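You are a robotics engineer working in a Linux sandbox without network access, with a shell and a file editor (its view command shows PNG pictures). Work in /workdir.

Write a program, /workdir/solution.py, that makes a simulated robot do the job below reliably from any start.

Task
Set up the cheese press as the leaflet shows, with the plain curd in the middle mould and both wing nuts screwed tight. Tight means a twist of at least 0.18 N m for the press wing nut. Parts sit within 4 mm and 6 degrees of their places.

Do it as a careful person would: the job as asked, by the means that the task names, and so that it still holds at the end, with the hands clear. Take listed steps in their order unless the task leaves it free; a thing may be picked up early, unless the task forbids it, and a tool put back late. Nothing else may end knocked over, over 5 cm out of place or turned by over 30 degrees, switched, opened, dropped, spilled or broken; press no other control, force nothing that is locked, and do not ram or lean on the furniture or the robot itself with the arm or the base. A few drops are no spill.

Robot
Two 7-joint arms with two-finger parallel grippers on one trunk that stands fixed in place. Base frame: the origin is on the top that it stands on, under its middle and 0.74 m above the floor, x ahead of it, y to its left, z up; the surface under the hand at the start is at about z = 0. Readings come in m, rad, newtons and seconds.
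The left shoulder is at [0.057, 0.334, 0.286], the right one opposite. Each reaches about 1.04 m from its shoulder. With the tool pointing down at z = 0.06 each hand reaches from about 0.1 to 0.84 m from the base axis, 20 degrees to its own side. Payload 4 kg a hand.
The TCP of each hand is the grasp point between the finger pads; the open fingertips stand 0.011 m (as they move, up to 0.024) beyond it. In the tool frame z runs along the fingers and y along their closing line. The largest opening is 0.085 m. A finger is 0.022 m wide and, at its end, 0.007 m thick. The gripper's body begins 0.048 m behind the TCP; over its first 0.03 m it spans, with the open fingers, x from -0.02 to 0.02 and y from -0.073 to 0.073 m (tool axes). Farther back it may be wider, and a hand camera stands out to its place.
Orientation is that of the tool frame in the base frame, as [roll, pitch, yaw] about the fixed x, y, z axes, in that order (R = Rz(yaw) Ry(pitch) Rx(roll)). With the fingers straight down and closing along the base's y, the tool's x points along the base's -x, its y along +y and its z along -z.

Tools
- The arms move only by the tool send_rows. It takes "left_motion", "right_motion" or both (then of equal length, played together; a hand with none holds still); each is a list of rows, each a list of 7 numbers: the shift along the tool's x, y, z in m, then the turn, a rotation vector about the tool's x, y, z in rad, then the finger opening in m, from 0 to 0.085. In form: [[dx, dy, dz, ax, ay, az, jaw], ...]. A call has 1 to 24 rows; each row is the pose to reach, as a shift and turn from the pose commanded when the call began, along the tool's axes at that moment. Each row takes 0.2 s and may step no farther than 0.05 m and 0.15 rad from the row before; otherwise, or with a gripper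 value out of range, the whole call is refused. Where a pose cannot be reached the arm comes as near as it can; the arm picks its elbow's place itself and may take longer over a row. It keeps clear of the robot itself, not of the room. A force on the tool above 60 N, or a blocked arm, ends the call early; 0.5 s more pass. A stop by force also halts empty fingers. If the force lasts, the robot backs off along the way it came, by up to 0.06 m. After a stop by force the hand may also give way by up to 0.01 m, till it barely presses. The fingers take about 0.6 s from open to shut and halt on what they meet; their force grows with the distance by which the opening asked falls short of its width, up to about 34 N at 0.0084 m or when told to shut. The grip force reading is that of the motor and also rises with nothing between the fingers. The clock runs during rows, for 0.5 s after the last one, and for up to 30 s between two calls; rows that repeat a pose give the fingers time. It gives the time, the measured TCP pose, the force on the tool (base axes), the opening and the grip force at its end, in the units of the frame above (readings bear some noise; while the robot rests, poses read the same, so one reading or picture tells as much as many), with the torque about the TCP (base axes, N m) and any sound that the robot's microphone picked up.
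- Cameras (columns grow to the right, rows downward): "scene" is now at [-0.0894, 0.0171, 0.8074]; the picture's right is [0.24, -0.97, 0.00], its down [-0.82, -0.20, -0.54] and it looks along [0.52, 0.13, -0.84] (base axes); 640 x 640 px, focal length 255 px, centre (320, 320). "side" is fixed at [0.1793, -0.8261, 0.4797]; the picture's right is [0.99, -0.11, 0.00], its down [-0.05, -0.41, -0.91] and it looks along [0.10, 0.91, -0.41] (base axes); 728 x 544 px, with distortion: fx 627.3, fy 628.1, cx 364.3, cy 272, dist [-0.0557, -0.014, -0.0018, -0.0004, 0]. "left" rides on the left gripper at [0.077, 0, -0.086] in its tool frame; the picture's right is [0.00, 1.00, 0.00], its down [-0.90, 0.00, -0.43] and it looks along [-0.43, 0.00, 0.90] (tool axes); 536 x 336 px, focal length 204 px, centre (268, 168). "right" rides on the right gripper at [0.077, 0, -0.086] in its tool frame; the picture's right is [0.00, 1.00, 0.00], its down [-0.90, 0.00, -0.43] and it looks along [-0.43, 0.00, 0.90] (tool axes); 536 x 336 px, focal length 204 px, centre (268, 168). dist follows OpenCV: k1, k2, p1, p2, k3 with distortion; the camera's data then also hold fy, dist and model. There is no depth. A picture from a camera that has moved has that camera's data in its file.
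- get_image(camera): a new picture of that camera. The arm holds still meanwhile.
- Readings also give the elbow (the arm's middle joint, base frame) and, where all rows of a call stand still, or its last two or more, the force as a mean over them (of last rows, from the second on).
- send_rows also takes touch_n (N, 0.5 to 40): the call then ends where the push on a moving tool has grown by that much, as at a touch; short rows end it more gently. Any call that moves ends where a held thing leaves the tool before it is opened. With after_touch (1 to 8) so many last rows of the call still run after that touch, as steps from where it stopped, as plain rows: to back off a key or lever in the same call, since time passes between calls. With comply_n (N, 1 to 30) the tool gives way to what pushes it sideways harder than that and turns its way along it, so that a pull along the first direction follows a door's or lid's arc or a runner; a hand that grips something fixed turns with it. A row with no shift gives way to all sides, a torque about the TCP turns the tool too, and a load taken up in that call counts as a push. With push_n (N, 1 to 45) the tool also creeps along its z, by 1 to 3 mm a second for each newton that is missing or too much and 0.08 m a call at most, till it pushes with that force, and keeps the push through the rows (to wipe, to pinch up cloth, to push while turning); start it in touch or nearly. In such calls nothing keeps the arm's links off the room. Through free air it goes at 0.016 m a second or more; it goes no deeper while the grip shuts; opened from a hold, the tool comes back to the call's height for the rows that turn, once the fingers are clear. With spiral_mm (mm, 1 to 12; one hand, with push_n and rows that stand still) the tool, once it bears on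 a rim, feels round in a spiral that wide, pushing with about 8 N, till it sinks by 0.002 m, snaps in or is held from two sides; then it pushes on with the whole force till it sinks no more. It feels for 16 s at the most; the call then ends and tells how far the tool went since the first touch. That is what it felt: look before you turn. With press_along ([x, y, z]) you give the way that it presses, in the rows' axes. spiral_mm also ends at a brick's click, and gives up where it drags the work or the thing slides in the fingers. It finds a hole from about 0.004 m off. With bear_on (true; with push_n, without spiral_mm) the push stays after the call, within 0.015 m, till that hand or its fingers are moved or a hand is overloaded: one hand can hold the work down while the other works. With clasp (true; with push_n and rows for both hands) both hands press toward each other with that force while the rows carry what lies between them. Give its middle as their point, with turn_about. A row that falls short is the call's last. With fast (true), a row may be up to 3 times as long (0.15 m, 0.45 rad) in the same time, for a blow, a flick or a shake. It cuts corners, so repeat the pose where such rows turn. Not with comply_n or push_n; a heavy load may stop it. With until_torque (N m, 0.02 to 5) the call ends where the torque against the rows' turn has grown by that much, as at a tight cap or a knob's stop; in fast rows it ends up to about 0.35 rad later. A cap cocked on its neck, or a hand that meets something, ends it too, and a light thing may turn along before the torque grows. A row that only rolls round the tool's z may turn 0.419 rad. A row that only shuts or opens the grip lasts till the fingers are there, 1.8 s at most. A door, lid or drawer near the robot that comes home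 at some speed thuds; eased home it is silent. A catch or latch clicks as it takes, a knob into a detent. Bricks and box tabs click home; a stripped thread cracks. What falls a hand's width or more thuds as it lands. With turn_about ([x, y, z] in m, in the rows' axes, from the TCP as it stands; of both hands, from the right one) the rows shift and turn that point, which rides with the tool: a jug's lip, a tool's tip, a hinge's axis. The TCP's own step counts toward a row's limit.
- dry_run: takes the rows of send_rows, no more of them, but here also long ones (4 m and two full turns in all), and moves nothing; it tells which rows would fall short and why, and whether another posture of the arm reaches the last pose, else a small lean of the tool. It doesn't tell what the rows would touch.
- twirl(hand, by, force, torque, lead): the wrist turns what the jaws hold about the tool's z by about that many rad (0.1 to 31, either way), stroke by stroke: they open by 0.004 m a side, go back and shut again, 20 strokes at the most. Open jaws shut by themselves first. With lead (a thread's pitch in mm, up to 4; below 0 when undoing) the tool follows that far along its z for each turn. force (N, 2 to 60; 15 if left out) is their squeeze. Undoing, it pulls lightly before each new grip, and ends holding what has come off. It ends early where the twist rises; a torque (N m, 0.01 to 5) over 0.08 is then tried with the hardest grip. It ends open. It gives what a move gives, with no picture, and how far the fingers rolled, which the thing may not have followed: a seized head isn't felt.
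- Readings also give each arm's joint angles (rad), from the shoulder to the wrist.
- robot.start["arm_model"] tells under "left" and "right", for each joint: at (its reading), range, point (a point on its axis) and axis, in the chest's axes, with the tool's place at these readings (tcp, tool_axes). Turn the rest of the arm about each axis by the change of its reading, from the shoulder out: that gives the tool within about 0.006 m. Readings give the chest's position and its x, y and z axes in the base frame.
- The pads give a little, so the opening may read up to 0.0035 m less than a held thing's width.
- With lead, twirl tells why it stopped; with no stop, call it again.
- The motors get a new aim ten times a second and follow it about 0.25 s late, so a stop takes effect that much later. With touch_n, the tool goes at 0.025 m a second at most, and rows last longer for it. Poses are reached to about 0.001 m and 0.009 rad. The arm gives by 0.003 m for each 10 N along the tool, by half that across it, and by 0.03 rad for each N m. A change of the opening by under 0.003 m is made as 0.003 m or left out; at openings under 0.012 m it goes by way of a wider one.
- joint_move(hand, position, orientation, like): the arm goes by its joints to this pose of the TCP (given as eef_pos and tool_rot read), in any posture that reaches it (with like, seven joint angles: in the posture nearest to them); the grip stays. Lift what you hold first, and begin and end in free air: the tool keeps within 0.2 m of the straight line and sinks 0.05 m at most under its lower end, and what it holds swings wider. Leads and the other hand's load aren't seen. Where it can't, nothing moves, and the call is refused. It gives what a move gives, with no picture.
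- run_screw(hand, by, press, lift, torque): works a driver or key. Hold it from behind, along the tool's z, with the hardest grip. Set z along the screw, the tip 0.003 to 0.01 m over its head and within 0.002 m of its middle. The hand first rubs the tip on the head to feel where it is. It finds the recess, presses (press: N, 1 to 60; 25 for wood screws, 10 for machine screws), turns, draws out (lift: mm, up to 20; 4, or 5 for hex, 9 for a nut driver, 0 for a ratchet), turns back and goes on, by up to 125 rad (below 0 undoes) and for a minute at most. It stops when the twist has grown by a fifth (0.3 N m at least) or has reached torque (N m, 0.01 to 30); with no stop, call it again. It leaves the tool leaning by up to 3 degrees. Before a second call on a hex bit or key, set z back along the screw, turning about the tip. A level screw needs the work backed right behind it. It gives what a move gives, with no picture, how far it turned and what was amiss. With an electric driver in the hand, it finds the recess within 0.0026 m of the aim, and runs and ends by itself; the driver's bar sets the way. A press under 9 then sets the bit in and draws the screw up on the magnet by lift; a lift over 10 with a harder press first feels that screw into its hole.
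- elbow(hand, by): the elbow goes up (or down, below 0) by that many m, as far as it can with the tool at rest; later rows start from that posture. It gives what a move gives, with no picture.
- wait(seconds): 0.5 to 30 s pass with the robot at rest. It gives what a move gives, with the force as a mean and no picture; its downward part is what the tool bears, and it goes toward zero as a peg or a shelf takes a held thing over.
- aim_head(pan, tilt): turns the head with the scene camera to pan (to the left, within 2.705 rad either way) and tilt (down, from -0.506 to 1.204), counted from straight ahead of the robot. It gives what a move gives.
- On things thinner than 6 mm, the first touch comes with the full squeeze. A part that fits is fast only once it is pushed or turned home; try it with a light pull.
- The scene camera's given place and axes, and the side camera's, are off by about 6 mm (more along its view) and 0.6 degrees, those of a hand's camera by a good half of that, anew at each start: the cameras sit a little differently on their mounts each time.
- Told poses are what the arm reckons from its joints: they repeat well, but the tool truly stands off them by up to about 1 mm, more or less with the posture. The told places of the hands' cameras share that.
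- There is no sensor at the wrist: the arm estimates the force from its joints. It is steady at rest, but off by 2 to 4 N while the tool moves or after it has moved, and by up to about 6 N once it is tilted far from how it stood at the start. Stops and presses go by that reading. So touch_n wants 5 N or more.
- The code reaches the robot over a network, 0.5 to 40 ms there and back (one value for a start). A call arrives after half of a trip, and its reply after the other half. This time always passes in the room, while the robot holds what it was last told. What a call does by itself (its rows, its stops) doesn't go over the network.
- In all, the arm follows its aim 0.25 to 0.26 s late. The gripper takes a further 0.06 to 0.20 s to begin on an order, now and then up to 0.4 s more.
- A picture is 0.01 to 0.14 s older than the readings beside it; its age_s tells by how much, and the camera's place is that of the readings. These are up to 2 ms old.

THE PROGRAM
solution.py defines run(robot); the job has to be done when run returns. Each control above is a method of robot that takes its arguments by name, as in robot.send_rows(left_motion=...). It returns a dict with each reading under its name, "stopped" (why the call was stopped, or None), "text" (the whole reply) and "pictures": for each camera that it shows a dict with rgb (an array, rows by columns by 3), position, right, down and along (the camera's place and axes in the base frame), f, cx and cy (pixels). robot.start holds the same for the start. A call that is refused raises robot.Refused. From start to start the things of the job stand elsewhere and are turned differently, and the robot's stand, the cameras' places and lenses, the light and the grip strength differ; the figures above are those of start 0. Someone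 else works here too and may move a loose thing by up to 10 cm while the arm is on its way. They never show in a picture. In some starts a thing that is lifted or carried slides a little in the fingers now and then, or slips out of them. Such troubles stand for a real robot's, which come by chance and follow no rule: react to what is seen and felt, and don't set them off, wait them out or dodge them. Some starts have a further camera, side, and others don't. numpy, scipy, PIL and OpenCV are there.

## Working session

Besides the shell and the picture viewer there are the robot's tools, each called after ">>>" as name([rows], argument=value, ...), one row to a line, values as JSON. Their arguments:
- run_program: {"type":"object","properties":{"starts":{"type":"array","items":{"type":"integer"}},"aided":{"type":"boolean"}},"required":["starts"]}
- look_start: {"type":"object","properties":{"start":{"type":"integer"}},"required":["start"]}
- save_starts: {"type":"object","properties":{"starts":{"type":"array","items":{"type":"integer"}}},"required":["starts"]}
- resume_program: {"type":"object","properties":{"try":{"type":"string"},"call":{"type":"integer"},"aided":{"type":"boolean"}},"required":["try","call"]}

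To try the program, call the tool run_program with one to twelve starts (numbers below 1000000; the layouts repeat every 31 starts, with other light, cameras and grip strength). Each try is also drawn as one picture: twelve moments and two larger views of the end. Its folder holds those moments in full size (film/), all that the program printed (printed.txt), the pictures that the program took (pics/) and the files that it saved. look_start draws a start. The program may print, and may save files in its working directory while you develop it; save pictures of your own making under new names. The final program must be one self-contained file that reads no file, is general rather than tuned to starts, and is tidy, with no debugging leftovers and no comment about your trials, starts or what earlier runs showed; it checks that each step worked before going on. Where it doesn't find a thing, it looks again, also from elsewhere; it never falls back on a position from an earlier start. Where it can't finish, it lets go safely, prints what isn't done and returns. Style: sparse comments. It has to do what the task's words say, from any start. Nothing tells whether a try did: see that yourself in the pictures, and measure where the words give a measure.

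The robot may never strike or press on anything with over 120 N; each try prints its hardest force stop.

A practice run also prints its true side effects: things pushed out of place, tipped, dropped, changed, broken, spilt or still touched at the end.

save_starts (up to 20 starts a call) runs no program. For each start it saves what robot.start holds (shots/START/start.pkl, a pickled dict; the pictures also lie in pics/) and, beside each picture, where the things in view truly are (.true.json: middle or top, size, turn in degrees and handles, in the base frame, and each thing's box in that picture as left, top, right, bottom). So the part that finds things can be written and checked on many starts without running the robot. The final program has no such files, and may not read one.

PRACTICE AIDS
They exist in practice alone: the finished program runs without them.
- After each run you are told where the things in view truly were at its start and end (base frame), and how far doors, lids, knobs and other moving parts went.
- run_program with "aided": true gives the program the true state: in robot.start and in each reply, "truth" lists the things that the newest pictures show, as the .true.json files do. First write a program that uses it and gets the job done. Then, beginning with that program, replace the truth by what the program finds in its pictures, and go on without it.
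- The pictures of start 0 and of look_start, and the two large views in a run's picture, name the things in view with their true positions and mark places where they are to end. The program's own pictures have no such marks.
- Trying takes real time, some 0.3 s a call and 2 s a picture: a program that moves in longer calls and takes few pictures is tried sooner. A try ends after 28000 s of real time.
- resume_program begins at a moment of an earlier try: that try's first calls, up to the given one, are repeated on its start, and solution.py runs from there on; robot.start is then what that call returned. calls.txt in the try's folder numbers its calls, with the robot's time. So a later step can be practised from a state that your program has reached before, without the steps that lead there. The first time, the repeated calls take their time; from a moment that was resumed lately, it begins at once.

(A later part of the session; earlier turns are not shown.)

```bash
cd /workdir; ./lg 2070 "^ *22[0-9] " 60 150 | grep -v stock | cut -c1-150; ./lg 2053 "== mould" 45 150
```

```text
 224   there 0.42 support 0.55
 226   grip 52.8 [ 0.4   0.21 -0.03] F 37.6 jaw 43.5
 232   in hand 0.57 0.57 [-0.35 -0.09  0.25 -0.56] [-0.39 -0.09  0.35 -0.57] w 52.8
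 237   in hand 0.54 0.54 [-0.24 -0.11  0.05 -0.63] [-0.16 -0.11 -0.11 -0.72] w 53.2
 241   in hand 0.60 0.61 [-0.26 -0.16  0.08 -0.7 ] [-0.19 -0.17 -0.18 -1.11] w 53.2
 241   coarse [0.7 0.  0. ] 1.00
 241   seat [ 0.09 -0.19 -1.  ] 0.18 support [0.82 0.08 0.56]
 245    settle 3 [-0.35  0.09 -0.3  -0.39  0.09  0.24]
 246   enter True [0.29 0.05 7.68] depth 7.0 release 3.5 [ 0.6 -1.   1.1]
 253   in hand 0.56 0.56 [-0.   -0.01  0.15 -0.18] [ 0.01 -0.02  0.03 -0.28] w 53.2
 256   in hand 0.54 0.54 [ 0.06  0.   -0.   -0.06] [ 0.12  0.03 -0.1  -0.04] w 53.2
 260   in hand 0.58 0.60 [ 0.03 -0.01  0.05 -0.13] [ 0.16 -0.09 -0.51 -0.75] w 53.2
 260   coarse [-0.7  7.   0. ] 1.06
 260   seat [ 0.2  -0.11 -0.21] 0.02 support [0.09 0.08 0.52]
 270    settle 9 [-0.48  0.32  1.34  0.57  0.32 -0.36]
 271   enter True [ 0.37 -0.06  7.26] depth 7.0 release 3.0 [1.2 0.3 2.1]
 278   in hand 0.57 0.57 [-0.05  0.    0.1  -0.13] [-0.05 -0.01  0.05 -0.2 ] w 53.2
 281   in hand 0.56 0.56 [ 0.02 -0.   -0.07 -0.04] [ 0.07  0.   -0.17  0.03] w 53.2
 285   in hand 0.58 0.60 [ 0.01  0.   -0.02 -0.04] [ 0.21 -0.11 -0.75 -0.74] w 53.2
 285   coarse [-0.7  6.3  0. ] 1.01
 285   seat [0.07 0.99 0.07] 0.02 support [0.1  0.08 0.58]
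 286    settle 0 [ 0.04  0.23  0.07 -0.16  0.23  0.34]
 287   enter True [-0.31  0.16  6.81] depth 7.0 release 2.5 [0.3 0.  1.4]
 290   spiral [2.49 0.46 6.41]
 291   TROUBLE the draining plate does not go in [(0.0848, 0.1), (0.0532, 37.3)]
 299   set down [0.47 0.3  0.02]
 306   foot 0.17 0.24 [14.7   9.88 -0.  ] -7.18
 308   dry left hand would fall short: row 5, 6, 7, 8 (row 5: joint 6, 7 at its end (1 is at the shoulder); short by 0.006 m and 0.419 rad; another po
 309   dry left hand would fall short: row 5, 6, 7, 8 (row 5: joint 6, 7 at its end (1 is at the shoulder); short by 0.006 m and 0.419 rad; another po
 310   dry left hand would fall short: row 5, 6, 7, 8 (row 5: joint 6, 7 at its end (1 is at the shoulder); short by 0.006 m and 0.436 rad; another po
 311   plan left cost 10.9 lean 15 [0.47 0.31 0.03] [0.74 1.95 0.54 1.63]
 317   seen draining plate 0.32 moved [ 0.22 12.23  0.15] z 7.6 tilt 0.2
 317   there 0.30 support 0.39
 322   there 0.01 support 0.03
 322   TROUBLE the draining plate is no longer there [(0.0668, 0.1), (0.0852, 0.0)]
 326      steady [0.  0.1 0.  0. ]
 354   plan left cost 2.1 lean 0 [0.45 0.44 0.03] [0.7  1.99 0.58 1.34]
 360   seen draining plate 0.71 moved [-0.57  0.2  -0.2 ] z 7.3 tilt 0.5
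 360   there 0.67 support 0.75
 365   there 0.64 support 0.75
 367   grip 53.2 [ 0.21 -0.35 -0.19] F 34.3 jaw 43.5
 373   in hand 0.71 0.73 [ 0.08  0.17  3.14 -0.86] [ 0.16  0.18  4.6  -0.18] w 52.8
 378   in hand 0.72 0.73 [ 0.05  0.22  3.53 -0.6 ] [ 0.15  0.2   4.47 -0.25] w 52.8
 383   in hand 0.72 0.73 [ 0.04  0.22  3.98 -0.4 ] [ 0.14  0.14  4.64 -0.33] w 52.8
 383   coarse [-4.2  0.   0. ] 1.03
 383   seat [-0.44  0.18 -0.32] 0.04 support [0.15 0.09 0.78]
 386    settle 2 [ 0.02  0.07 -0.09 -0.11  0.07 -0.07]
 387   enter True [-0.18 -0.13  7.12] depth 7.0 release 0.0 [ 2.1 -2.6 -1.3]
 394   in hand 0.70 0.70 [0.03 0.   0.49 0.23] [-0.01  0.    0.64  0.38] w 52.8
 397   in hand 0.73 0.73 [0.04 0.03 0.51 0.21] [0.07 0.03 0.6  0.19] w 52.8
 401   in hand 0.71 0.72 [0.05 0.03 0.59 0.18] [ 0.06 -0.04  0.7   0.13] w 52.8
 401   coarse [-2.8 -7.   0. ] 1.53
 401   seat [ 1.33 -0.06 -0.57] -0.04 support [0.15 0.09 0.66]
 403    settle 1 [ 0.08 -0.04 -0.17 -0.07 -0.04  0.14]
 404   enter True [ 0.38 -0.3   6.68] depth 7.0 release 0.0 [ 1.3 -1.  -1.6]
 411   in hand 0.73 0.73 [-0.01  0.05  0.02  0.03] [ 0.    0.06 -0.01 -0.01] w 52.8
 414   in hand 0.74 0.73 [ 0.03  0.06 -0.02 -0.05] [ 0.06  0.05 -0.09 -0.12] w 52.8
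 418   in hand 0.73 0.72 [-0.01  0.06 -0.02  0.03] [-0.05 -0.03  0.03  0.08] w 52.8
 418   coarse [ 2.1 -7.   0. ] 1.65
 130 == mould [66.  0. 12.]
 133   plan right cost 2.1 lean 15 [ 0.49 -0.16  0.05] [0.75 1.81 0.63 1.53]
 139   seen mould 0.86 moved [ 0.41 -0.76  0.14] z 8.3 tilt 0.1
 139   there 0.73 support 0.87
 144   there 0.70 support 0.84
 146   grip 51.7 [-0.22 -0.33  0.11] F 18.1 jaw 47.0
 151   in hand 0.75 0.74 [ 0.57 -0.16 -0.22 -0.04] [ 0.58 -0.13 -0.24 -0.05] w 51.7
 154   in hand 0.75 0.75 [ 0.59 -0.17 -0.26 -0.08] [ 0.58 -0.16 -0.27 -0.1 ] w 51.7
 157   in hand 0.77 0.77 [ 0.61 -0.2  -0.29 -0.03] [ 0.55 -0.16 -0.25  0.  ] w 51.7
 157   coarse [-0.7 -1.4  0. ] 1.00
 157   seat [ 0.14 -0.72 -0.18] -0.00 support [0.72 0.72 0.74]
 158    settle 0 [0.28 0.01 0.08 0.28 0.01 0.08]
 159   enter False [0.22 0.09 0.76] depth 4.0 release 0.0 [1.3 0.7 3.2]
 159   down [0.22 0.09 0.76] [1.3 0.7 3.2]
 167   placed [0.52 0.06 0.75] yaw -0.00 tilt 0.5 judge 0.70
 167 == mould [ 0.  0. 12.]
 168   plan right cost 2.0 lean 15 [ 0.51 -0.27  0.05] [0.75 1.83 0.62 1.52]
 175   seen mould 0.84 moved [0.01 0.23 0.74] z 8.8 tilt 0.2
 175   there 0.77 support 0.89
 180   there 0.71 support 0.87
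 182   grip 51.7 [-0.21  0.5   0.45] F 18.4 jaw 47.0
 188   in hand 0.69 0.69 [ 0.04 -0.13 -0.34  0.06] [ 0.06 -0.12 -0.4   0.  ] w 51.7
 191   in hand 0.63 0.62 [ 0.06 -0.12 -0.37  0.06] [-0.02 -0.06 -0.26  0.04] w 51.3
 194   in hand 0.71 0.71 [ 0.04 -0.11 -0.38  0.05] [-0.03 -0.1  -0.32 -0.04] w 51.3
 194   coarse [0. 0. 0.] 1.00
 194   seat [ 0.35 -0.03  0.14] 0.00 support [0.71 0.67 0.66]
 200    settle 5 [-0.21  0.09 -0.07 -0.21  0.09 -0.07]
 201   enter False [0.52 0.3  0.52] depth 4.0 release 0.0 [0.3 1.  3. ]
 201   down [0.52 0.3  0.52] [0.3 1.  3. ]
 209   placed [0.51 0.15 0.36] yaw 0.00 tilt 0.1 judge 0.67
 209 == mould [-66.   0.  12.]
 210   plan right cost 2.7 lean 0 [ 0.53 -0.35  0.05] [0.75 1.75 0.74 0.96]
 217   seen mould 0.75 moved [ 0.72 -0.09  0.1 ] z 8.8 tilt 0.3
 217   there 0.69 support 0.87
 222   there 0.65 support 0.82
 224   grip 50.3 [-0.62 -0.36  0.19] F 18.3 jaw 47.0
 230   in hand 0.70 0.70 [-0.48 -0.06 -0.11 -0.12] [-0.5  -0.07 -0.1  -0.13] w 50.3
 235   in hand 0.68 0.67 [-0.46 -0.1  -0.1  -0.14] [-0.52 -0.05  0.01 -0.16] w 50.3
 238   in hand 0.69 0.69 [-0.5  -0.08 -0.07 -0.12] [-0.59 -0.07 -0.01 -0.13] w 50.3
 238   coarse [ 0.  -1.4  0. ] 1.00
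 238   seat [ 0.09 -0.68 -0.16] 0.00 support [0.66 0.68 0.75]
 239    settle 0 [-0.01 -0.06 -0.07 -0.01 -0.06 -0.07]
 240   enter False [0.75 0.2  0.53] depth 4.0 release 0.0 [0.9 1.  2.7]
 240   down [0.75 0.2  0.53] [0.9 1.  2.7]
 248   placed [ 0.44 -0.    0.86] yaw 0.00 tilt 0.2 judge 0.70
```

```bash
cd /workdir; ./lg 2053 "== chilli" 135 140 | grep -vE "there|settle|steady"
```

```text
 248 == chilli curd [0. 0. 4.]
 249   plan right cost 2.1 lean 0 [ 0.42 -0.28  0.04] [0.64 2.12 0.53 1.36]
 255   seen chilli curd 0.94 moved [ 0.96 -0.04  0.14] z 9.0 tilt 0.1
 267   grip 39.4 [-0.01 -0.45  0.2 ] F 1.7 jaw 39.0
 268    stop stopped in row 1 (right hand): the held thing left the tool; the commanded pose is now the measured one [ 1.   2.  -0.2] [-0.3 
 273   in hand 0.71 0.71 [-0.41 -0.06  0.2  -0.57] [-1.2  -0.03  1.3  -0.48] w 39.4
 276   in hand 0.69 0.69 [-0.56 -0.11  0.44 -0.74] [-1.23 -0.03  1.25 -0.36] w 39.4
 279   in hand 0.65 0.68 [-0.53 -0.12  0.39 -0.76] [-0.92 -0.01  0.95 -0.32] w 39.4
 279   coarse [ 0.  -0.7  0. ] 1.00
 279   seat [-0.16  0.02  0.77] -0.00 support [0.88 0.88 0.79]
 281   enter False [ 0.54  0.34 31.15] depth 39.0 release 26.0 [0.9 1.4 2. ]
 282   down [ 0.34  0.14 25.65] [0.9 1.2 2.2]
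 290   placed [-0.08  0.83  0.17] yaw 0.00 tilt 0.6 judge 0.62
 290 == plain curd [0. 0. 4.]
 291   plan right cost 3.4 lean 0 [ 0.31 -0.44  0.04] [0.56 2.41 0.38 1.06]
 299   seen plain curd 0.63 moved [ 0.74  0.13 -0.35] z 5.8 tilt 0.0
 311   grip 40.1 [-0.11 -0.12 -0.2 ] F 1.2 jaw 39.0
 317   in hand 0.44 0.49 [ 0.61 -0.06  0.52  2.01] [ 12.64  -0.   -10.44  -0.65] w 39.4
 320   in hand 0.43 0.53 [ 0.   -0.04  0.95  2.53] [ 12.54   0.03 -10.42  -0.5 ] w 39.4
 327   in hand 0.48 0.58 [-1.11  0.    1.96  2.71] [10.37 -0.03 -8.29 -0.36] w 39.4
 327   coarse [0. 0. 0.] 1.00
 327   seat [-0.03  0.04  0.44] -0.00 support [0.88 0.88 0.82]
 330   enter False [ 0.03 -0.11 31.09] depth 39.0 release 25.5 [0.9 2.1 0.6]
 331   down [ 0.33  0.09 25.59] [0.6 1.8 1. ]
 339   placed [-0.54  2.02  0.26] yaw 0.00 tilt 0.8 judge 0.54
 339 == herb curd [0. 0. 4.]
 340   plan right cost 1.9 lean 0 [ 0.41 -0.21  0.04] [ 0.64  2.09  0.55 -1.69]
 349   seen herb curd 0.80 moved [ 0.79  0.44 -0.08] z 8.8 tilt 0.1
 361   grip 39.4 [-0.04  0.02  0.47] F 1.8 jaw 39.0
 367   in hand 0.52 0.53 [ 0.02 -0.04  0.15 -1.28] [-0.34  0.01  0.67 -0.41] w 39.4
 370   in hand 0.54 0.56 [-0.01 -0.06  0.2  -1.48] [-0.17  0.    0.19 -0.35] w 39.4
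 373   in hand 0.51 0.52 [ 0.07 -0.08  0.12 -1.39] [ 0.44  0.02 -0.48 -0.31] w 39.4
 373   coarse [0.  1.4 0. ] 1.00
 373   seat [-0.2   0.72  0.93] -0.00 support [0.78 0.87 0.76]
 378   enter False [-0.17 -0.26 31.11] depth 39.0 release 26.0 [1.1 2.5 0.9]
 379   down [-0.47 -0.26 25.91] [1.  2.6 0.4]
 387   placed [ 0.72 -1.68 -0.78] yaw -0.00 tilt 0.4 judge 0.54
 387 == follower [ 0.  0. 30.]
 388   dry right hand would fall short: row 8, 9, 10 (row 8: joint 6, 7 at its end (1 is at the shoulder); short by 0.035 m and 0.052 rad; a
 389   dry right hand would fall short: row 9, 10 (row 9: joint 6, 7 at its end (1 is at the shoulder); short by 0.131 m and 0.122 rad; anot
 390   dry right hand would fall short: row 8, 9, 10 (row 8: joint 6, 7 at its end (1 is at the shoulder); short by 0.008 m and 0.279 rad; a
 392   plan left cost 2.5 lean 15 [ 0.33 -0.21  0.05] [ 0.89  1.45  0.82 -1.48]
 398   seen follower 0.71 moved [ 0.43  0.91 -0.66] z 7.8 tilt 0.3
 405   grip 19.0 [-0.82 -0.88  0.33] F 24.4 jaw 11.0
 410   in hand 0.58 0.70 [ 0.12 -0.06 -0.07  1.15] [-0.25 -0.02  4.58 -0.62] w 19.0
 413   in hand 0.57 0.67 [ 0.27 -0.09 -0.12  1.01] [-1.44 -0.03  6.06 -0.61] w 19.0
 418   in hand 0.53 0.67 [ 0.48 -0.15 -0.35  0.64] [ 7.75 -0.04 -2.99 -3.92] w 19.0
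 418   coarse [-0.7  1.4  0. ] 1.00
 418   seat [-0.61  0.9   0.05] -0.00 support [0.83 0.86 0.75]
 426   enter True [0.07 0.26 8.54] depth 13.0 release 5.0 [-0.1 -1.8  1.8]
 432   in hand 0.29 0.68 [-1.17  0.04 -0.68 -0.3 ] [-8.34 -0.07  7.72 -0.29] w 19.0
 435   in hand 0.34 0.62 [-1.11 -0.   -0.94 -0.08] [-9.36 -0.01  8.82 -0.14] w 19.0
 440   in hand 0.56 0.67 [-0.6   0.15 -1.5   0.04] [-7.55 -0.06  6.54 -1.01] w 19.0
 440   coarse [-7.   1.4  0. ] 1.85
 440   seat [ 0.22 -0.03  0.1 ] 0.00 support [0.33 0.43 0.57]
 450   enter True [-0.42  1.53 17.81] depth 13.0 release 6.5 [0.2 1.1 4.7]
 451   enter True [-1.22  2.23 17.81] depth 13.0 release 6.5 [1.7 1.2 0.5]
 457   in hand 0.55 0.56 [-1.46 -0.15  0.33 -2.32] [-2.36 -0.1  -0.38  2.86] w 19.7
 460   in hand 0.53 0.53 [-1.38 -0.23  0.98 -4.4 ] [-5.78 -0.12  1.07  8.45] w 19.0
 465   in hand 0.57 0.64 [-1.52 -0.3   1.16 -4.26] [ 0.19 -0.02 -6.49  3.84] w 19.0
 465   coarse [-6.3  0.   0. ] 1.29
 465   seat [ 0.02  0.13 -0.21] 0.00 support [0.46 0.51 0.76]
 468   enter True [ 0.09  0.24 16.33] depth 13.0 release 5.5 [0.5 0.2 1.3]
 469   enter True [-0.11 -0.06 16.33] depth 13.0 release 5.5 [0.9 0.2 1.3]
 472    stop stopped in row 3 (left hand): it sank and bears again, or is held from two sides; the commanded pose is now the measured one [-
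 472   spiral [-1.21 -1.56 -2.17]
 472   down [ 0.    0.   -2.17] [-0.7  0.9  2.6]
 483   placed [-1.96 -1.43  0.48] yaw 0.00 tilt 0.5 judge 0.59
 483 == follower [ 0.  0. 30.]
 484   plan left cost 2.3 lean 15 [ 0.13 -0.13  0.04] [ 0.69  2.03  0.47 -1.48]
 490   seen follower 0.72 moved [-0.37  0.17 -1.3 ] z -0.1 tilt 0.1
 497   grip 19.7 [ 0.94 -0.46 -0.48] F 24.1 jaw 11.0
 502   in hand 0.61 0.59 [ 0.08 -0.04 -0.2  -0.03] [-2.38 -0.05  2.8   5.78] w 19.7
 505   in hand 0.61 0.59 [ 0.13 -0.05 -0.28  0.04] [-1.81 -0.12  2.29  7.92] w 19.7
 508   in hand 0.58 0.64 [ 0.17 -0.04 -0.33  0.01] [-2.4   0.08  3.01 11.82] w 19.7
 508   coarse [ 0.7 -1.4  0. ] 1.00
 508   seat [ 0.61 -1.27 -0.23] -0.00 support [0.82 0.83 0.77]
 512   enter False [ 0.12 -0.28  4.79] depth 13.0 release 0.5 [ 1.3 -0.8  1.5]
 513   down [ 0.22 -0.18  0.79] [ 0.4 -0.7  1.1]
 521   placed [ 0.41 -0.28 -0.49] yaw -0.00 tilt 1.1 judge 0.57
 521 == follower [ 0.  0. 30.]
 523   plan right cost 2.0 lean 15 [ 0.34 -0.34  0.05] [0.61 2.22 0.55 2.1 ]
 529   seen follower 0.78 moved [1.09 0.18 0.09] z 9.2 tilt 0.2
 536   grip 20.1 [ 0.35 -0.96 -0.47] F 24.9 jaw 11.0
 542   in hand 0.70 0.70 [ 0.64 -0.04 -0.71 -0.4 ] [ 0.86 -0.06 -1.49  0.  ] w 20.1
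 545   in hand 0.70 0.70 [ 0.86 -0.   -0.82 -0.72] [ 1.05 -0.   -1.2  -0.62] w 20.1
 550   in hand 0.68 0.67 [ 0.54  0.   -0.92 -0.16] [ 0.63 -0.01 -1.12 -0.24] w 20.1
 550   coarse [ 0.7 -2.1  0. ] 1.00
 550   seat [ 0.99 -1.87  0.65] -0.00 support [0.88 0.88 0.78]
 556   enter False [ 0.09 -0.49  5.17] depth 13.0 release 0.5 [0.7 2.1 1.4]
 557   down [ 0.39 -0.39  1.27] [1.2 2.5 2.7]
 569   placed [0.4  1.   1.68] yaw -0.02 tilt 2.0 judge 0.69
 569 == wooden bar [  0.    0.  101.5]
 570   plan right cost 52.1 lean 15 [0.2  0.27 0.03] [ 0.91  1.51  0.54 -0.  ]
 571   shift cost 50.6 ('right', array([52., -0.,  5.]), '15', array([0.47, 0.24, 0.04]), '15')
 580   seen wooden bar 0.96 moved [1.09 0.08 2.29] z 0.9 tilt 1.0
 584   dragged [-25.   0.   0.] [-24.8   0.    0.2] [1.5 0.3 7.9] from z 14.2
 585    short [  0.8  -0.5 -30.4] [-0.06 -0.   -0.  ] [0.17 0.25 0.08] [ 1.16  0.98 -0.45  1.26  0.44  1.    1.47]
 588   plan right cost 4.9 lean 15 [0.17 0.27 0.03] [ 0.9   1.54  0.53 -0.1 ]
 594   seen wooden bar 0.25 moved [4.46 2.21 3.37] z 4.0 tilt 0.0
 625 stock [('red bar', 252, 269, 21, 0, 0.87), ('washer', 255, -257, 17, 0, 0.8), ('washer', 255, -197, 17, 0, 0.78), ('wooden ', 173, 252,
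 626   plan right cost 14.6 lean 15 [0.17 0.27 0.03] [0.91 1.52 0.54 0.16]
 632   seen wooden bar 0.99 moved [-0.41  0.23  0.34] z 0.3 tilt 0.2
 639   grip 29.9 [-0.23  0.5   0.4 ] F 26.6 jaw 21.0
 644   in hand 0.92 0.92 [-0.44 -0.14 -0.25 -0.06] [-0.46 -0.15 -0.45 -0.14] w 29.9
```

```bash
cd /workdir; cat dev/p4_find.py; cat dev/x_dev.py
```

```text
# ---------------------------------------------------------------- finding the parts

CELL, CORNER, CELLS = 0.002, np.array([-0.08, -0.72]), (720, 350)
HEIGHTS = np.array([0, 4, 8, 13, 18]) * MM


class Thing:
    def __init__(self, kind, pose, score=0.0):
        self.kind, self.shape, self.pose, self.score = kind, kind.shape, pose, score
        self.inspected, self.misses, self.drags = False, 0, 0

    @property
    def middle(self):
        return self.pose(self.shape.middle)

    def distance(self, points):
        local = self.pose.inv(points)
        local = local[np.all(np.abs(local - self.shape.middle) < self.shape.size / 2 + 0.03, 1)]
        return min(-depth_in(s, local).max() for s in self.shape.solids) if len(local) else 0.03

    def enters(self, other, margin):
        return any(np.mean(a.shape.holds((a.pose.inv * b.pose)(b.shape.core), margin)) > 0.25 for a, b in ((self, other), (other, self)))

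    def overlaps(self, other):
        reach = max(0.016, *(0.4 * min(t.shape.size[:2]) for t in (self, other)))
        return self.enters(other, 2 * MM) or np.linalg.norm((self.middle - other.middle)[:2]) < reach


def board_white(views):
    """The tint of the green board, by which a camera's colour cast is taken out."""
    tints = np.vstack([(v.tint + v.white)[v.free > 0][::7] for v in views])
    white = np.array([-0.17, -0.15, 0])
    for reach in (0.14, 0.1, 0.07, 0.05):
        white = np.median(tints[np.linalg.norm(tints[:, :2] - white[:2], axis=1) < reach], 0)
    return white


def likeness(tints, tint):
    spread = 0.06 + 0.13 * np.linalg.norm(tint[:2])
    return np.exp(-0.5 * np.sum(((tints - tint) / (spread, spread, 0.7)) ** 2, -1)).astype(np.float32)


def chart(views, images, z):
    """The images laid on the level z and blended, each counting most right under its camera."""
    xs, ys = (CORNER[i] + CELL * np.arange(CELLS[1 - i], dtype=np.float32) for i in (0, 1))
    total, weight = 0, 1e-7
    for view, image in zip(views, images):
        lens = np.array([[view.f, 0, view.centre[0]], [0, view.f, view.centre[1]], [0, 0, 1]])
        H = lens @ view.pose.R.T @ np.stack([CELL * Y, CELL * X, np.r_[CORNER, z] - view.pose.p], 1)
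        laid, free = (cv2.warpPerspective(m.astype(np.float32), H, CELLS, flags=cv2.INTER_LINEAR | cv2.WARP_INVERSE_MAP)
                      for m in (image, view.free))
        x, y, height = view.pose.p - z * Z
        w = (free > 0.99) * (1 + ((xs[:, None] - x) ** 2 + (ys - y) ** 2) / height ** 2) ** -4 / height ** 2
        total, weight = total + w * laid, weight + w
    return (total / (weight + 0.02)).astype(np.float32)


def footprint(shape, yaw):
    """A filter that likes the shape's colour under it and not round it."""
    half = int(np.hypot(*shape.size[:2]) / 2 / CELL) + 6
    ticks = np.arange(-half, half + 1) * CELL
    points = np.stack(np.broadcast_arrays(ticks[:, None], ticks, 0), -1) @ turn(yaw * Z)
    under = np.any([shape.holds(points + z * Z) for z in (1 * MM, 3 * MM)], 0).astype(np.uint8)
    near, far = (cv2.dilate(under, np.ones((n, n))) for n in (5, 11))
    return (under / under.sum() - 0.7 * (far - near) / (far - near).sum()).astype(np.float32)


def cells_of(points):
    return ((points[..., 1::-1] - CORNER[::-1]) / CELL).round().astype(np.int32)


def lookup(plan, points):
    j, i = cells_of(points).clip(0, np.array(CELLS) - 1).T
    return plan[i, j]


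class Room:
    """What stays as it is: the table, the board, the leaflet behind it, the cloth and the robot's own stands."""

    def __init__(self, views):
        green = chart(views, [likeness(v.tint, np.zeros(3)) for v in views], BOARD_TOP) > 0.3
        green = cv2.morphologyEx(green.astype(np.uint8), cv2.MORPH_OPEN, np.ones((5, 5)))
        _, labels, stats, _ = cv2.connectedComponentsWithStats(green)
        large = np.flatnonzero(stats[1:, cv2.CC_STAT_AREA] > 1500) + 1
        if not len(large):
            raise Trouble('the board is not in sight')
        outline = cv2.boxPoints(cv2.minAreaRect(cv2.findNonZero(np.isin(labels, large).astype(np.uint8))))
        outline = np.c_[outline[:, ::-1] * CELL + CORNER, np.zeros(4)]
        self.board, self.back = Prism(outline / MM, Z * BOARD_TOP / MM), np.sort(outline[:, 0])[2:].mean()
        middle = outline[:, 1].mean() / MM
        self.leaflet = Prism([(self.back / MM + x, middle - 230, z) for x, z in ((8, 0), (200, 0), (200, 280), (140, 280))], Y * 460)
        self.foot, self.stands = None, [Cylinder(50, 0, 300), Cylinder(48, 0, 300, 60, 330), Cylinder(48, 0, 300, 60, -330)]
        red = chart(views, [v.tint[..., 0] - v.tint[..., 2].clip(-9, 0) * 0.1 + v.tint[..., 1].clip(-9, 0) > 0.6 for v in views], 0.02) > 0.5
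        cloth = cv2.morphologyEx(red.astype(np.uint8), cv2.MORPH_CLOSE, np.ones((5, 5)))
        cloth = cv2.morphologyEx(cloth, cv2.MORPH_OPEN, cv2.getStructuringElement(cv2.MORPH_ELLIPSE, (25, 25)))
        self.off_cloth = (cv2.distanceTransform(1 - cloth, cv2.DIST_L2, 3).clip(0, 99) - cv2.distanceTransform(cloth, cv2.DIST_L2, 3)) * CELL
        bare = cv2.fillConvexPoly(np.ones_like(cloth), cells_of(outline), 0)
        self.open = ((self.off_cloth > 0.008) & (cv2.distanceTransform(bare, cv2.DIST_L2, 3) * CELL < 0.21)).astype(np.uint8)
        (j0, i0), (j1, _) = cells_of(np.array([[self.back / MM - 4, middle + y] for y in (-240, 240)]) * MM)
        self.open[i0:, j0:j1] = 0
        self.spots = [np.array([self.back - x, middle * MM + y, BOARD_TOP]) for x in (0.065, 0.11, 0.155) for y in np.arange(-7, 8) * 0.05]
        for stand in self.stands:
            cv2.circle(self.open, cells_of(stand.axis).tolist(), int((stand.r + 0.008) / CELL), 0, -1)

    def level(self, points):
        """The height of the table, the board or the foot of the press under the points."""
        flat = points * (1, 1, 0)
        on_foot = self.foot is not None and depth_in(FOOT.shape.solids[0], self.foot.pose.inv(flat + Z * 0.02)) > 0
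        return BOARD_TOP * (depth_in(self.board, flat + Z * BOARD_TOP / 2) > 0) + FOOT_TOP * MM * on_foot

    def distance(self, points):
        cloth = np.maximum(lookup(self.off_cloth, points) + 0.4 * (points[:, 2] - 0.03).clip(0), points[:, 2] - 0.11)
        low = points[points[:, 2] < BOARD_TOP - MM, :2]
        beside = (low @ self.board.normals[:4, :2].T - self.board.offsets[:4]).max(1).min(initial=1)
        return min(cloth.min(), beside, *(-depth_in(body, points).max() for body in [self.leaflet] + self.stands))


def seeds(kind, views, others, room):
    """Places and yaws where the pictures' colours hint at a part of this kind."""
    small_steel = kind in SMALL_STEEL
    images = [v.glitter if small_steel else likeness(v.tint, kind.tint) for v in views]
    hints = chart(views, images, BOARD_TOP + min(kind.height * (0.5 if small_steel else 1), 0.043 if kind.round else 0.024))
    for other in others:
        corners = other.pose(other.shape.corners)
        hull = cv2.convexHull(cells_of(corners))
        cv2.polylines(cv2.fillConvexPoly(hints, hull, 0), [hull], True, 0, 5)
    hints *= room.open
    yaws = np.arange(0, 180, 4) * DEG if kind.long else [0.0]
    maps = np.stack([cv2.filter2D(hints, -1, footprint(WASHER.shape if small_steel else kind.shape, a)) for a in yaws])
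    best, found = cv2.GaussianBlur(maps.max(0), (0, 0), 1), []
    while len(found) < (8 if small_steel else kind.count + 2 + 2 * kind.round) and best.max() > 0.015:
        i, j = np.unravel_index(best.argmax(), best.shape)
        found.append((np.r_[CORNER + CELL * np.array([i, j]), 0], yaws[maps[:, i, j].argmax()]))
        cv2.circle(best, (int(j), int(i)), int(0.5 * max(kind.shape.size[0], 0.035) / CELL), 0, -1)
    return found


def standing(kind, yaw):
    if kind.long:
        return [turn((yaw + a * DEG) * Z) for a in (-3, -1.5, 0, 1.5, 3)]
    return [turn((yaw + a * DEG) * Z) for a in range(0, 1 if kind.round else 180, 15)]


def leaning(kind, yaw):
    if kind.long:
        return [turn(yaw * Z) @ turn(a * DEG * axis) for axis, size in ((X, 20), (Y, 3)) for a in (size, -size)]
    return [turn(18 * DEG * axis) @ R for axis in Cylinder.ring(6 if kind.round else 4) for R in standing(kind, yaw)]


def lying(kind, yaw):
    return [turn(a * DEG * Z) @ turn(tilt * DEG * X) @ turn(spin * DEG * Z) for tilt, spin in kind.falls
            for a in range(0, 1 if tilt == 180 else 180 if kind.two_way else 360, 20)]


def judge(kind, pose, views, screens=()):
    """How well edges and colours agree with a part at this pose."""
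    tints, glitter = [], []
    for view in views:
        points = pose(kind.shape.core)
        for other, where in screens:
            points = points[~other.hides(where.inv(points), where.inv(view.pose.p))]
        cells = view.cells(view.project(points[view.sees(points)]))
        tints, glitter = tints + list(view.tint[cells]), glitter + list(view.glitter[cells])
    if len(tints) < 25:
        return 0.0
    colour = likeness(np.array(tints), kind.tint).mean() + 0.1 * (kind is WASHER)
    if kind in SMALL_STEEL:
        colour = (colour + 0.3) * min(1, np.mean(glitter) / 0.38) ** 3
    return support(kind.looks(pose), pose, views, screens) * colour ** 0.5


def merit(thing, views, screens, room):
    """Ranks rival readings of one place by how well they match and by how much they explain."""
    kind, shape, pose = thing.kind, thing.shape, thing.pose
    if kind not in SMALL_STEEL:
        return thing.score * sum(v.edges(shape, v.pose.inv * pose, screens)[3].sum() for v in views) ** 0.6
    corners = pose(shape.corners)
    gap = corners[:, 2].min() - np.median(room.level(corners))
    detail = sum((v.response(0)[:, v.silhouette(shape, pose, 1) & (v.free > 0)].max(0) / 255 - 0.3).clip(0).sum() for v in views)
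    return support(kind.looks(pose), pose, views, screens) * detail ** 0.6 / np.hypot(1, gap / (7 * MM))


def lookalikes(kind):
    return SMALL_STEEL if kind in SMALL_STEEL else (kind,)


def nearest(views, spot):
    return sorted((v for v in views if v.sees(spot)), key=lambda v: np.linalg.norm(v.pose.p - spot))[:4]


def locate(kinds, place, yaw, views, room, reach=9, screens=(), heights=HEIGHTS):
    """The kind and the pose, standing, leaning or lying near this place, that explain most in the pictures."""
    spot = np.r_[place[:2], max(0.02, place[2])]
    views, found = nearest(views, spot), [(0, Thing(kinds[0], Pose(spot)))]
    if not views:
        return found[0][1]
    step = np.linalg.norm(views[0].pose.p - spot) / views[0].f * 1.6 / MM
    shifts = np.vstack([lattice(reach, step) + z * Z for z in heights])
    for kind, (turns, bonus, twist) in itertools.product(kinds, ((standing, 1.1, 0.3), (leaning, 0.93, 6), (lying, 1, 6))):
        shape = kind.shape
        poses = [Pose(np.r_[(place - R @ shape.middle)[:2], -(shape.corners @ R.T)[:, 2].min()], R) for R in turns(kind, yaw)]
        for _, pose in search(kind.looks(poses[0]), poses, views, shifts, 1, screens)[:2 + (kind in SMALL_STEEL)] if poses else ():
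            pose = fit(shape, pose, views, 3, (twist, twist, 6), (2, 1.5, 1.25), screens)
            thing = Thing(kind, pose, bonus * judge(kind, pose, views, screens))
            found.append((merit(thing, views, screens, room) * (bonus if kind in SMALL_STEEL else 1), thing))
    return max(found, key=lambda f: f[0])[1]


def detect(wanted, views, others, room):
    """Looks for the wanted kinds (one entry a piece) clear of the other things; the large ones come first."""
    wanted, found = list(wanted), []
    for group in ([FOOT], [PAN, PLATE, WOOD_BAR, RED_BAR], [MOULD, *CURDS, FOLLOWER, WASHER], [SPRING]):
        views = [v.apart_from(others + found) for v in views] if SPRING in group else views
        hopes = [locate(lookalikes(kind), place, yaw, views, room) for kind in group if kind in wanted
                 for place, yaw in seeds(kind, views, others + found, room)]
        for thing in sorted(hopes, key=lambda t: -t.score):
            sure = thing.score > {WASHER: 0.17, SPRING: 0.25, NUT: 0.25}.get(thing.kind, 0.36) and lookup(room.open, thing.middle)
            if sure and thing.kind in wanted and not any(thing.overlaps(t) for t in others + found):
                wanted.remove(thing.kind)
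                found.append(thing)
    return found


def retrace(lost, views, others, room):
    """Looks for a part round the place where it left the fingers, also on top of other things."""
    kind, place = lost.kind, lost.middle * (1, 1, 0)
    column = np.vstack([lattice(60, 20) + place + z * Z for z in np.arange(0.01, 0.17, 0.02)])
    others = [t for t in others if t.distance(column) < 0.029]
    top = max([BOARD_TOP] + [t.pose(t.shape.solids[0].corners)[:, 2].max() for t in others])
    screens, heights = [(t.shape, t.pose) for t in others], np.arange(0, top + 0.012, 0.005)
    hopes = [locate([kind], place + shift, lost.pose.yaw + angle * DEG, views, room, 14, screens, heights)
             for shift in lattice(28, 28) for angle in (range(-32, 33, 8) if kind.long else [0])]
    hopes = [t for t in hopes if not any(t.overlaps(o) if o.shape is t.shape else t.enters(o, -4 * MM) for o in others)]
    return [t for t in sorted(hopes, key=lambda t: t.score)[-1:] if t.score > 0.42]


def calibrate(views, foot):
    """A hand camera's mount, from the finger pads and the foot in its pictures."""
    pads = [Shape([pad(views[0].jaw, side)], gap=1) for side in (1, -1)]
    rough = [View(v.picture, Pose(), v.jaw, CAMERA) for v in views]
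    shifts = lattice(10, 1, (X, Y, Z))
    mount = CAMERA + -shifts[sum(scores(p, Pose(), rough, shifts, 1, masked=False) for p in pads).argmax()]
    for view in views:
        view.set_mount(mount)
    foot = locate([FOOT], foot.p, foot.yaw, views, None, 15).pose
    foot = Pose(foot.p, turn(foot.yaw * Z))

    def sights(x):
        eye = nudge(mount.inv, x, np.zeros(3))
        moved = nudge(foot, np.r_[x[6:9], 0, 0, x[9]], np.zeros(3))
        return ([(v, p, eye, (), False) for v in views for p in pads]
                + [(v, FOOT.shape, eye * v.tool.inv * moved + x[10 + 3 * k:13 + 3 * k], (), True) for k, v in enumerate(views)])
    sigma = [2 * MM] * 3 + [0.6 * DEG] * 3 + [4 * MM] * 3 + [DEG] + [0.08 * MM] * 3 * len(views)
    return nudge(mount.inv, solve(sights, sigma, (3, 2.5, 2, 1.5, 1.25)), np.zeros(3)).inv


import pickle, time, traceback, gzip
RESUME = None
np.set_printoptions(precision=2, suppress=True, linewidth=250)
_D = dict(n=0, snaps=[], log=None, calls=0, t=0)
def note(*a):
    if _D['log'] is None: _D['log'] = open('log.txt', 'w')
    print('%4d' % _D['calls'], *a, file=_D['log'], flush=True)
def count_picture():
    _D['n'] += 1
    return _D['n'] - 1
def _shape(s):
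    for k in KINDS:
        if k.shape is s: return k.name
    return [(type(b).__name__, b.__dict__) for b in s.solids]
def snap(name, views, items):
    for v in views:
        _D['snaps'].append(dict(name=name, call=_D['calls'], n=v.picture['n'], tool=(v.tool.p, v.tool.R), cam=(v.pose.p, v.pose.R), jaw=v.jaw, white=v.white,
                                items=[(_shape(s), p.p, p.R) for s, p in items]))
def checkpoint(job, goal=None):
    th = lambda t: (t.kind.name, t.pose.p, t.pose.R, t.score)
    pp = lambda p: None if p is None else (p.p, p.R)
    room = {k: v for k, v in job.room.__dict__.items() if k in ('back', 'off_cloth', 'open', 'spots')}
    room['off_cloth'] = room['off_cloth'].astype(np.float16)
    bodies = dict(board=job.room.board.__dict__, leaflet=job.room.leaflet.__dict__, stands=[b.__dict__ for b in job.room.stands])
    d = dict(loose=[th(t) for t in job.loose], fitted=[th(t) for t in job.fitted], room=room, bodies=bodies, goal=pp(goal), turners=[a.name for a in job.turners],
             arms=[(pp(a.mount), a.white, a.jaw, job.loose.index(a.held) if a.held else None, pp(a.grip)) for a in job.arms])
    gzip.open('state%d.pkl' % _D['calls'], 'wb').write(pickle.dumps(d))
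def _mk(cls, dd):
    b = object.__new__(cls); b.__dict__.update(dd); return b
def restore(job, path=None):
    path = path or RESUME
    if not path: return False
    d = pickle.loads(gzip.open('/workdir/runs/' + path).read()); by = {k.name: k for k in KINDS}
    th = lambda t: Thing(by[t[0]], Pose(t[1], t[2]), t[3])
    job.loose, job.fitted = [th(t) for t in d['loose']], [th(t) for t in d['fitted']]
    job.foot = job.fitted[0]; job.room = _mk(Room, d['room']); job.room.off_cloth = job.room.off_cloth.astype(np.float32)
    job.room.foot = job.foot
    job.room.board, job.room.leaflet = _mk(Prism, d['bodies']['board']), _mk(Prism, d['bodies']['leaflet'])
    job.room.stands = [_mk(Cylinder, b) for b in d['bodies']['stands']]
    for a, (m, w, jaw, held, grip) in zip(job.arms, d['arms']):
        a.mount, a.white, a.jaw, a.held, a.grip = Pose(*m), w, jaw, None if held is None else job.loose[held], grip and Pose(*grip)
    job.room.__dict__.setdefault('spots', [np.array([job.room.back - x, job.foot.pose.p[1] + y, BOARD_TOP]) for x in (0.065, 0.11, 0.155) for y in np.arange(-7, 8) * 0.05]); job.turners = [job.arms[n == 'right'] for n in d.get('turners', [])]
    job.goal = d['goal'] and Pose(*d['goal'])
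    _D['calls'] = int(path.split('state')[1].split('.')[0])
    return True
class _Spy:
    def __init__(s, r): s.r = r; s.start = r.start; s.Refused = r.Refused
    def __getattr__(s, k):
        def f(**kw):
            r = getattr(s.r, k)(**kw); _D['calls'] += 1
            _D['t'] = r.get('time_s', _D['t'])
            if r.get('sound') or r.get('sounds') or ' heard' in r.get('text', ''): note('   SOUND', r.get('sound') or r.get('sounds') or r['text'][r['text'].find('heard') - 30:][:140])
            return r
        return f
_run = run
def run(robot):
    try:
        _run(_Spy(robot))
    except SystemExit: pass
    except Exception:
        note(traceback.format_exc()); print(traceback.format_exc()[-300:])
    finally:
        note('end t', _D['t']); pickle.dump(_D['snaps'], open('snaps.pkl', 'wb'))
```

```bash
cd /workdir; cat dev/p2_vision.py; cat dev/lib.py dev/job0.py
```

```text
# ---------------------------------------------------------------- pictures

OPPONENT = np.array([[0.33, 0.34, 0.33], [1.3, -1.3, 0], [0, -1.3, 1.3]], np.float32)
BINS = 8


class View:
    """One picture of a hand's camera, with the pose of its tool."""

    def __init__(self, picture, tool, jaw, mount, white=(0, 0, 0)):
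        self.picture, self.rgb, self.tool, self.jaw = picture, np.array(picture['rgb'], np.float32), tool, jaw
        self.f, self.centre = picture['f'], np.array([picture['cx'], picture['cy']])
        self.image, self.responses = cv2.GaussianBlur(self.rgb @ OPPONENT.T, (0, 0), 0.6), {}
        self.set_mount(mount)
        self.set_white(white)

    def set_white(self, white):
        """Tint: log red/green, log blue/green and log brightness, less those of white. Glitter: fine grey contrast."""
        logs, self.white = np.log(cv2.GaussianBlur(self.rgb, (0, 0), 0.7) + 2), np.array(white, np.float32)
        self.tint = np.stack([logs[..., 0] - logs[..., 1], logs[..., 2] - logs[..., 1], logs.mean(2)], 2) - self.white
        light, grey = self.tint[..., 2], np.exp(-np.sum((self.tint[..., :2] - STEEL[:2]) ** 2, 2) / 0.06)
        self.glitter = (np.abs(light - cv2.GaussianBlur(light, (0, 0), 2.5)).clip(0, 0.5) * 3 * grey).astype(np.float32)

    def set_mount(self, mount):
        self.pose = self.tool * mount
        self.free = np.zeros(self.rgb.shape[:2], np.uint8)
        self.free[3:-3, 3:-3] = 1
        for points in gripper_outline(self.jaw):
            hull = cv2.convexHull(self.pixels(mount.inv(points)).round().astype(np.int32))
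            cv2.fillConvexPoly(self.free, hull, 0)

    def in_hand(self):
        """The same picture, placed in the tool's frame."""
        view = copy.copy(self)
        view.pose, view.tool = self.tool.inv * self.pose, Pose()
        return view

    def pixels(self, local):
        return (local[..., :2] / np.maximum(local[..., 2:], 5 * MM) * self.f + self.centre).clip(-4000, 4000)

    def project(self, points):
        return self.pixels(self.pose.inv(points))

    def cells(self, uv):
        height, width = self.free.shape
        return np.rint(uv[..., 1]).astype(int).clip(0, height - 1), np.rint(uv[..., 0]).astype(int).clip(0, width - 1)

    def sees(self, points):
        return self.free[self.cells(self.project(points))] > 0

    def silhouette(self, shape, pose, grow):
        mask = np.zeros_like(self.free)
        for solid in shape.solids:
            cv2.fillConvexPoly(mask, cv2.convexHull(self.project(pose(solid.corners)).round().astype(np.int32)), 1)
        return cv2.dilate(mask, np.ones((2 * grow + 1,) * 2)) > 0

    def apart_from(self, things):
        """The same picture without the glitter that these things account for."""
        view = copy.copy(self)
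        for thing in things:
            view.glitter = view.glitter * ~self.silhouette(thing.shape, thing.pose, 2)
        return view

    def response(self, spread):
        """How strong an edge each pixel has for each direction of the normal."""
        if spread not in self.responses:
            gx, gy = (cv2.Sobel(self.image, cv2.CV_32F, *d, scale=0.125) for d in ((1, 0), (0, 1)))
            a, b = (cv2.GaussianBlur(m.sum(2), (0, 0), 0.6) for m in (gx * gx - gy * gy, 2 * gx * gy))
            size = np.hypot(a, b) + 1e-6
            strength, maps = size / (size + 12), []
            for angle in np.arange(BINS) * 2 * np.pi / BINS:
                m = strength * ((a * np.float32(np.cos(angle)) + b * np.float32(np.sin(angle))) / size).clip(0) ** 2
                if spread:
                    m = cv2.GaussianBlur(cv2.dilate(m, np.ones((2 * spread + 1,) * 2)), (0, 0), 0.7 * spread)
                maps.append((255 * m).astype(np.uint8))
            self.responses[spread] = np.stack(maps)
        return self.responses[spread]

    def edges(self, shape, pose, screens=(), masked=True):
        """Points (shape frame), pixels, normals and weights of the edges in sight; pose is in the camera's frame."""
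        points, tangents, weights = shape.edges(pose.inv.p)
        local = pose(points)
        uv = self.pixels(local)
        seen = (self.free[self.cells(uv)] > 0) if masked else np.all((uv > 3) & (uv < 2 * self.centre - 4), 1)
        for other, where in screens:
            seen &= ~other.hides((where.inv * self.pose)(local), where.inv(self.pose.p))
        along = self.pixels(pose(points + tangents * shape.gap)) - uv
        length = np.linalg.norm(along, axis=1) + 1e-9
        normals = np.stack([-along[:, 1], along[:, 0]], 1) / length[:, None]
        return points[seen], uv[seen], normals[seen], (weights * length.clip(0, 3) / 3)[seen]

    def nearest_edge(self, uv, normals, reach):
        """Offset along each normal to the most telling edge within reach, and how far it can be trusted."""
        steps = np.arange(-reach - 1, reach + 1.01, 0.25)
        grid = (uv[:, None] + steps[:, None] * normals[:, None]).astype(np.float32)
        profile = cv2.remap(self.image, grid[..., 0], grid[..., 1], cv2.INTER_CUBIC, borderMode=cv2.BORDER_REPLICATE)
        slope, steps = np.linalg.norm(profile[:, 4:] - profile[:, :-4], axis=2), steps[3:-3]
        a, b, c = slope[:, :-2], slope[:, 1:-1], slope[:, 2:]
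        merit = ((b >= a) & (b > c)) * b ** 0.7 * np.exp(-(steps / reach) ** 2)
        best = np.arange(len(uv)), merit.argmax(1)
        a, b, c = a[best], b[best], c[best]
        offset = steps[best[1]] + 0.125 * (a - c) / np.minimum(a - 2 * b + c, -1e-6)
        found = merit[best] > 0
        return np.where(found, offset, 0), found * b * b / (b * b + 40)


def solve(sights, sigma, reaches):
    """Finds the parameters x ~ N(0, sigma) for which the edges of sights(x) lie on those in the pictures."""
    sigma = np.array(sigma, float)
    x = np.zeros(len(sigma))
    for reach in reaches:
        nudged = [sights(x + 1e-5 * e) for e in np.eye(len(x))]
        rows = [np.zeros((0, len(x) + 2))]
        for k, (view, shape, pose, screens, masked) in enumerate(sights(x)):
            points, uv, normals, weights = view.edges(shape, pose, screens, masked)
            if len(points):
                offset, trust = view.nearest_edge(uv, normals, reach)
                slopes = [np.sum((view.pixels(s[k][2](points)) - uv) * normals, 1) / 1e-5 for s in nudged]
                rows.append(np.column_stack(slopes + [offset, weights * trust]))
        rows = np.vstack(rows)
        J, offset, step = rows[:, :-2], rows[:, -2], np.zeros(len(x))
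        for scale in (0.6, 0.4, 0.3):
            w = 3 * rows[:, -1] / (1 + ((offset - J @ step) / (scale * reach)) ** 2)
            step = np.linalg.solve(J.T @ (J * w[:, None]) + np.diag(sigma ** -2), J.T @ (w * offset) - x / sigma ** 2)
        x += step
    return x


def nudge(pose, x, about, axes=np.eye(3)):
    return pose.turned(axes @ x[3:6], pose(about)) + axes @ x[:3]


def fit(shape, pose, views, shift, twist, reaches=(3, 2, 1.5, 1.25), screens=(), axes=np.eye(3), about=None):
    """Refines a pose; shift (mm) and twist (degrees) say how far it may be off along and about the axes."""
    about = shape.middle if about is None else about

    def sights(x):
        moved = nudge(pose, x, about, axes)
        return [(v, shape, v.pose.inv * moved, screens, True) for v in views]
    sigma = np.r_[np.broadcast_to(shift, 3) * MM, np.broadcast_to(twist, 3) * DEG]
    return nudge(pose, solve(sights, sigma, reaches), about, axes)


def scores(shape, pose, views, shifts, spread, screens=(), masked=True, most=90):
    """The share of the shape's edges that the pictures bear out, for each shift of the pose."""
    total, weight = np.zeros(len(shifts)), 0.0
    for view in views:
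        local = view.pose.inv * pose
        points, _, normals, weights = view.edges(shape, local, screens, masked)
        every = len(points) // most + 1
        bins = np.rint(np.arctan2(normals[::every, 1], normals[::every, 0]) * BINS / np.pi).astype(int) % BINS
        cells = view.cells(view.pixels(local(points[::every]) + (shifts @ view.pose.R)[:, None]))
        total += view.response(spread)[(bins,) + cells] @ weights[::every] * every / 255
        weight += weights[::every].sum() * every
    return total / (weight + 3)


def support(shape, pose, views, screens=()):
    return scores(shape, pose, views, np.zeros((1, 3)), 0, screens, most=400)[0]


def lattice(reach, step, axes=(X, Y)):
    ticks = np.arange(-reach, reach + 1e-9, step) * MM
    return np.array(list(itertools.product(ticks, repeat=len(axes)))) @ np.array(axes)


def search(shape, poses, views, shifts, spread=1, screens=(), masked=True):
    """Each pose at its best shift, with its score, the best first."""
    found = []
    for pose in poses:
        s = scores(shape, pose, views, shifts, spread, screens, masked)
        found.append((s.max(), pose + shifts[s.argmax()]))
    return sorted(found, key=lambda f: -f[0])
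import sys,glob,os,pickle,time; sys.path.insert(0,'/workdir')
for f in sorted(glob.glob('/workdir/dev/p[0-9]*.py'),key=lambda f:float('0.'+os.path.basename(f)[1:].split('_')[0])):
    exec(compile(open(f).read(),f,'exec'),globals())
from dev.v import up,grid,save,shots
np.set_printoptions(precision=2,suppress=True,linewidth=200)
def told(s):
    R=np.stack([s['right'],s['down'],s['along']],1); U,_,V=np.linalg.svd(R); return Pose(s['position'],U@V)
def toolof(s):
    h=s['hand']; return Pose(s['state'][h+'_eef_pos'],Rotation.from_euler('xyz',s['state'][h+'_tool_rot']).as_matrix())
def overlay(v,items,centre=None,r=50,k=3,label='',mask=False):
    im=v.rgb[...,::-1].astype(np.uint8)
    if mask: im[v.free==0]=im[v.free==0]//2+np.array([60,0,60],np.uint8)
    if centre is None: o=np.zeros(2)
    else:
        c=np.clip(np.round(v.project(np.array(centre))).astype(int),-100,600); o=c-r
        im=np.pad(im,((400,400),(400,400),(0,0)))[o[1]+400:o[1]+400+2*r,o[0]+400:o[0]+400+2*r]
    im=up(im,k)
    for sh,p in items:
        _,uv,_,_=v.edges(sh,v.pose.inv*p,(),not mask)
        for u in (uv-o+0.5)*k-0.5: cv2.circle(im,tuple(np.round(u).astype(int)),1 if k>2 else 0,(0,0,255) if k>2 else (0,255,255),-1)
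    im=np.ascontiguousarray(im[::-1,::-1])
    cv2.putText(im,label,(4,14),0,0.5,(0,255,255),1)
    return im

def survey_views(st):
    out={}
    for h in ('left','right'):
        out[h]=[View(s,toolof(s),0.085,CAMERA) for s in shots('005_start%d'%st) if s['hand']==h and s['name'][:3]=='sur']
        w=board_white(out[h])
        for v in out[h]: v.set_white(w)
    return out
def topmap(V,things=(),k=1):
    im=np.stack([chart(V,[v.rgb[...,c] for v in V],0.02) for c in (2,1,0)],2).astype(np.uint8)
    im=up(im[::-1,::-1],k)
    px=lambda p:((np.array(CELLS)-0.5-(p[...,1::-1]-CORNER[::-1])/CELL)*k-0.5)
    for t in things:
        p,_,_=t.shape.edges(t.pose.inv(t.middle+Z))
        for u in px(t.pose(p))[::2]: cv2.circle(im,tuple(u.round().astype(int)),0,(0,255,255),-1)
        cv2.putText(im,'%s %.2f'%(t.kind.name[:3],t.score),tuple((px(t.middle)+(-20,-12*k)).astype(int)),0,0.35,(255,255,255),1)
    return im
def note(*a): pass
def snap(*a): pass
def rundir(st): return sorted(glob.glob('/workdir/runs/*_start%s'%st))[-1] if '_' not in str(st) else '/workdir/runs/'+st
def hand_pics(d): return [f for f in sorted(glob.glob(d+'/pics/*.png'),key=lambda f:int(os.path.basename(f).split('_')[0])) if not os.path.basename(f).startswith('000_')]
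def _body(name,dd):
    b=object.__new__(globals()[name]); b.__dict__.update(dd); return b
def load_snap(d,s):
    P=hand_pics(d); im=cv2.imread(P[s['n']+('resumed' in open(d+'/calls.txt').read()[:300] or int(os.path.basename(P[0]).split('_')[0])>60)])[...,::-1]; tool=Pose(*s['tool'])
    v=View(dict(rgb=im,f=203.8,cx=268,cy=168,n=s['n']),tool,s['jaw'],tool.inv*Pose(*s['cam']),s['white'])
    byname={k.name:k.shape for k in KINDS}
    return v,[(byname[n] if isinstance(n,str) else Shape([_body(*b) for b in n],gap=1),Pose(p,R)) for n,p,R in s['items']]
def snaps(st): d=rundir(st); return d,pickle.load(open(d+'/snaps.pkl','rb'))
from dev.lib import *
import gzip
_src=open('/workdir/dev/x_dev.py').read()
exec(_src[_src.index('def _mk'):_src.index('class _Spy')],globals())
_D=dict(calls=0); RESUME=None
class FakeRobot:
    start=pickle.load(open('/workdir/shots/0/start.pkl','rb'))
def load_job(path):
    job=Job(FakeRobot); restore(job,path); return job
def next_seat(job):
    kind,base,*place=STEPS[len(job.fitted)-1]; return Seat(kind,job.fitted[base],*place)
```

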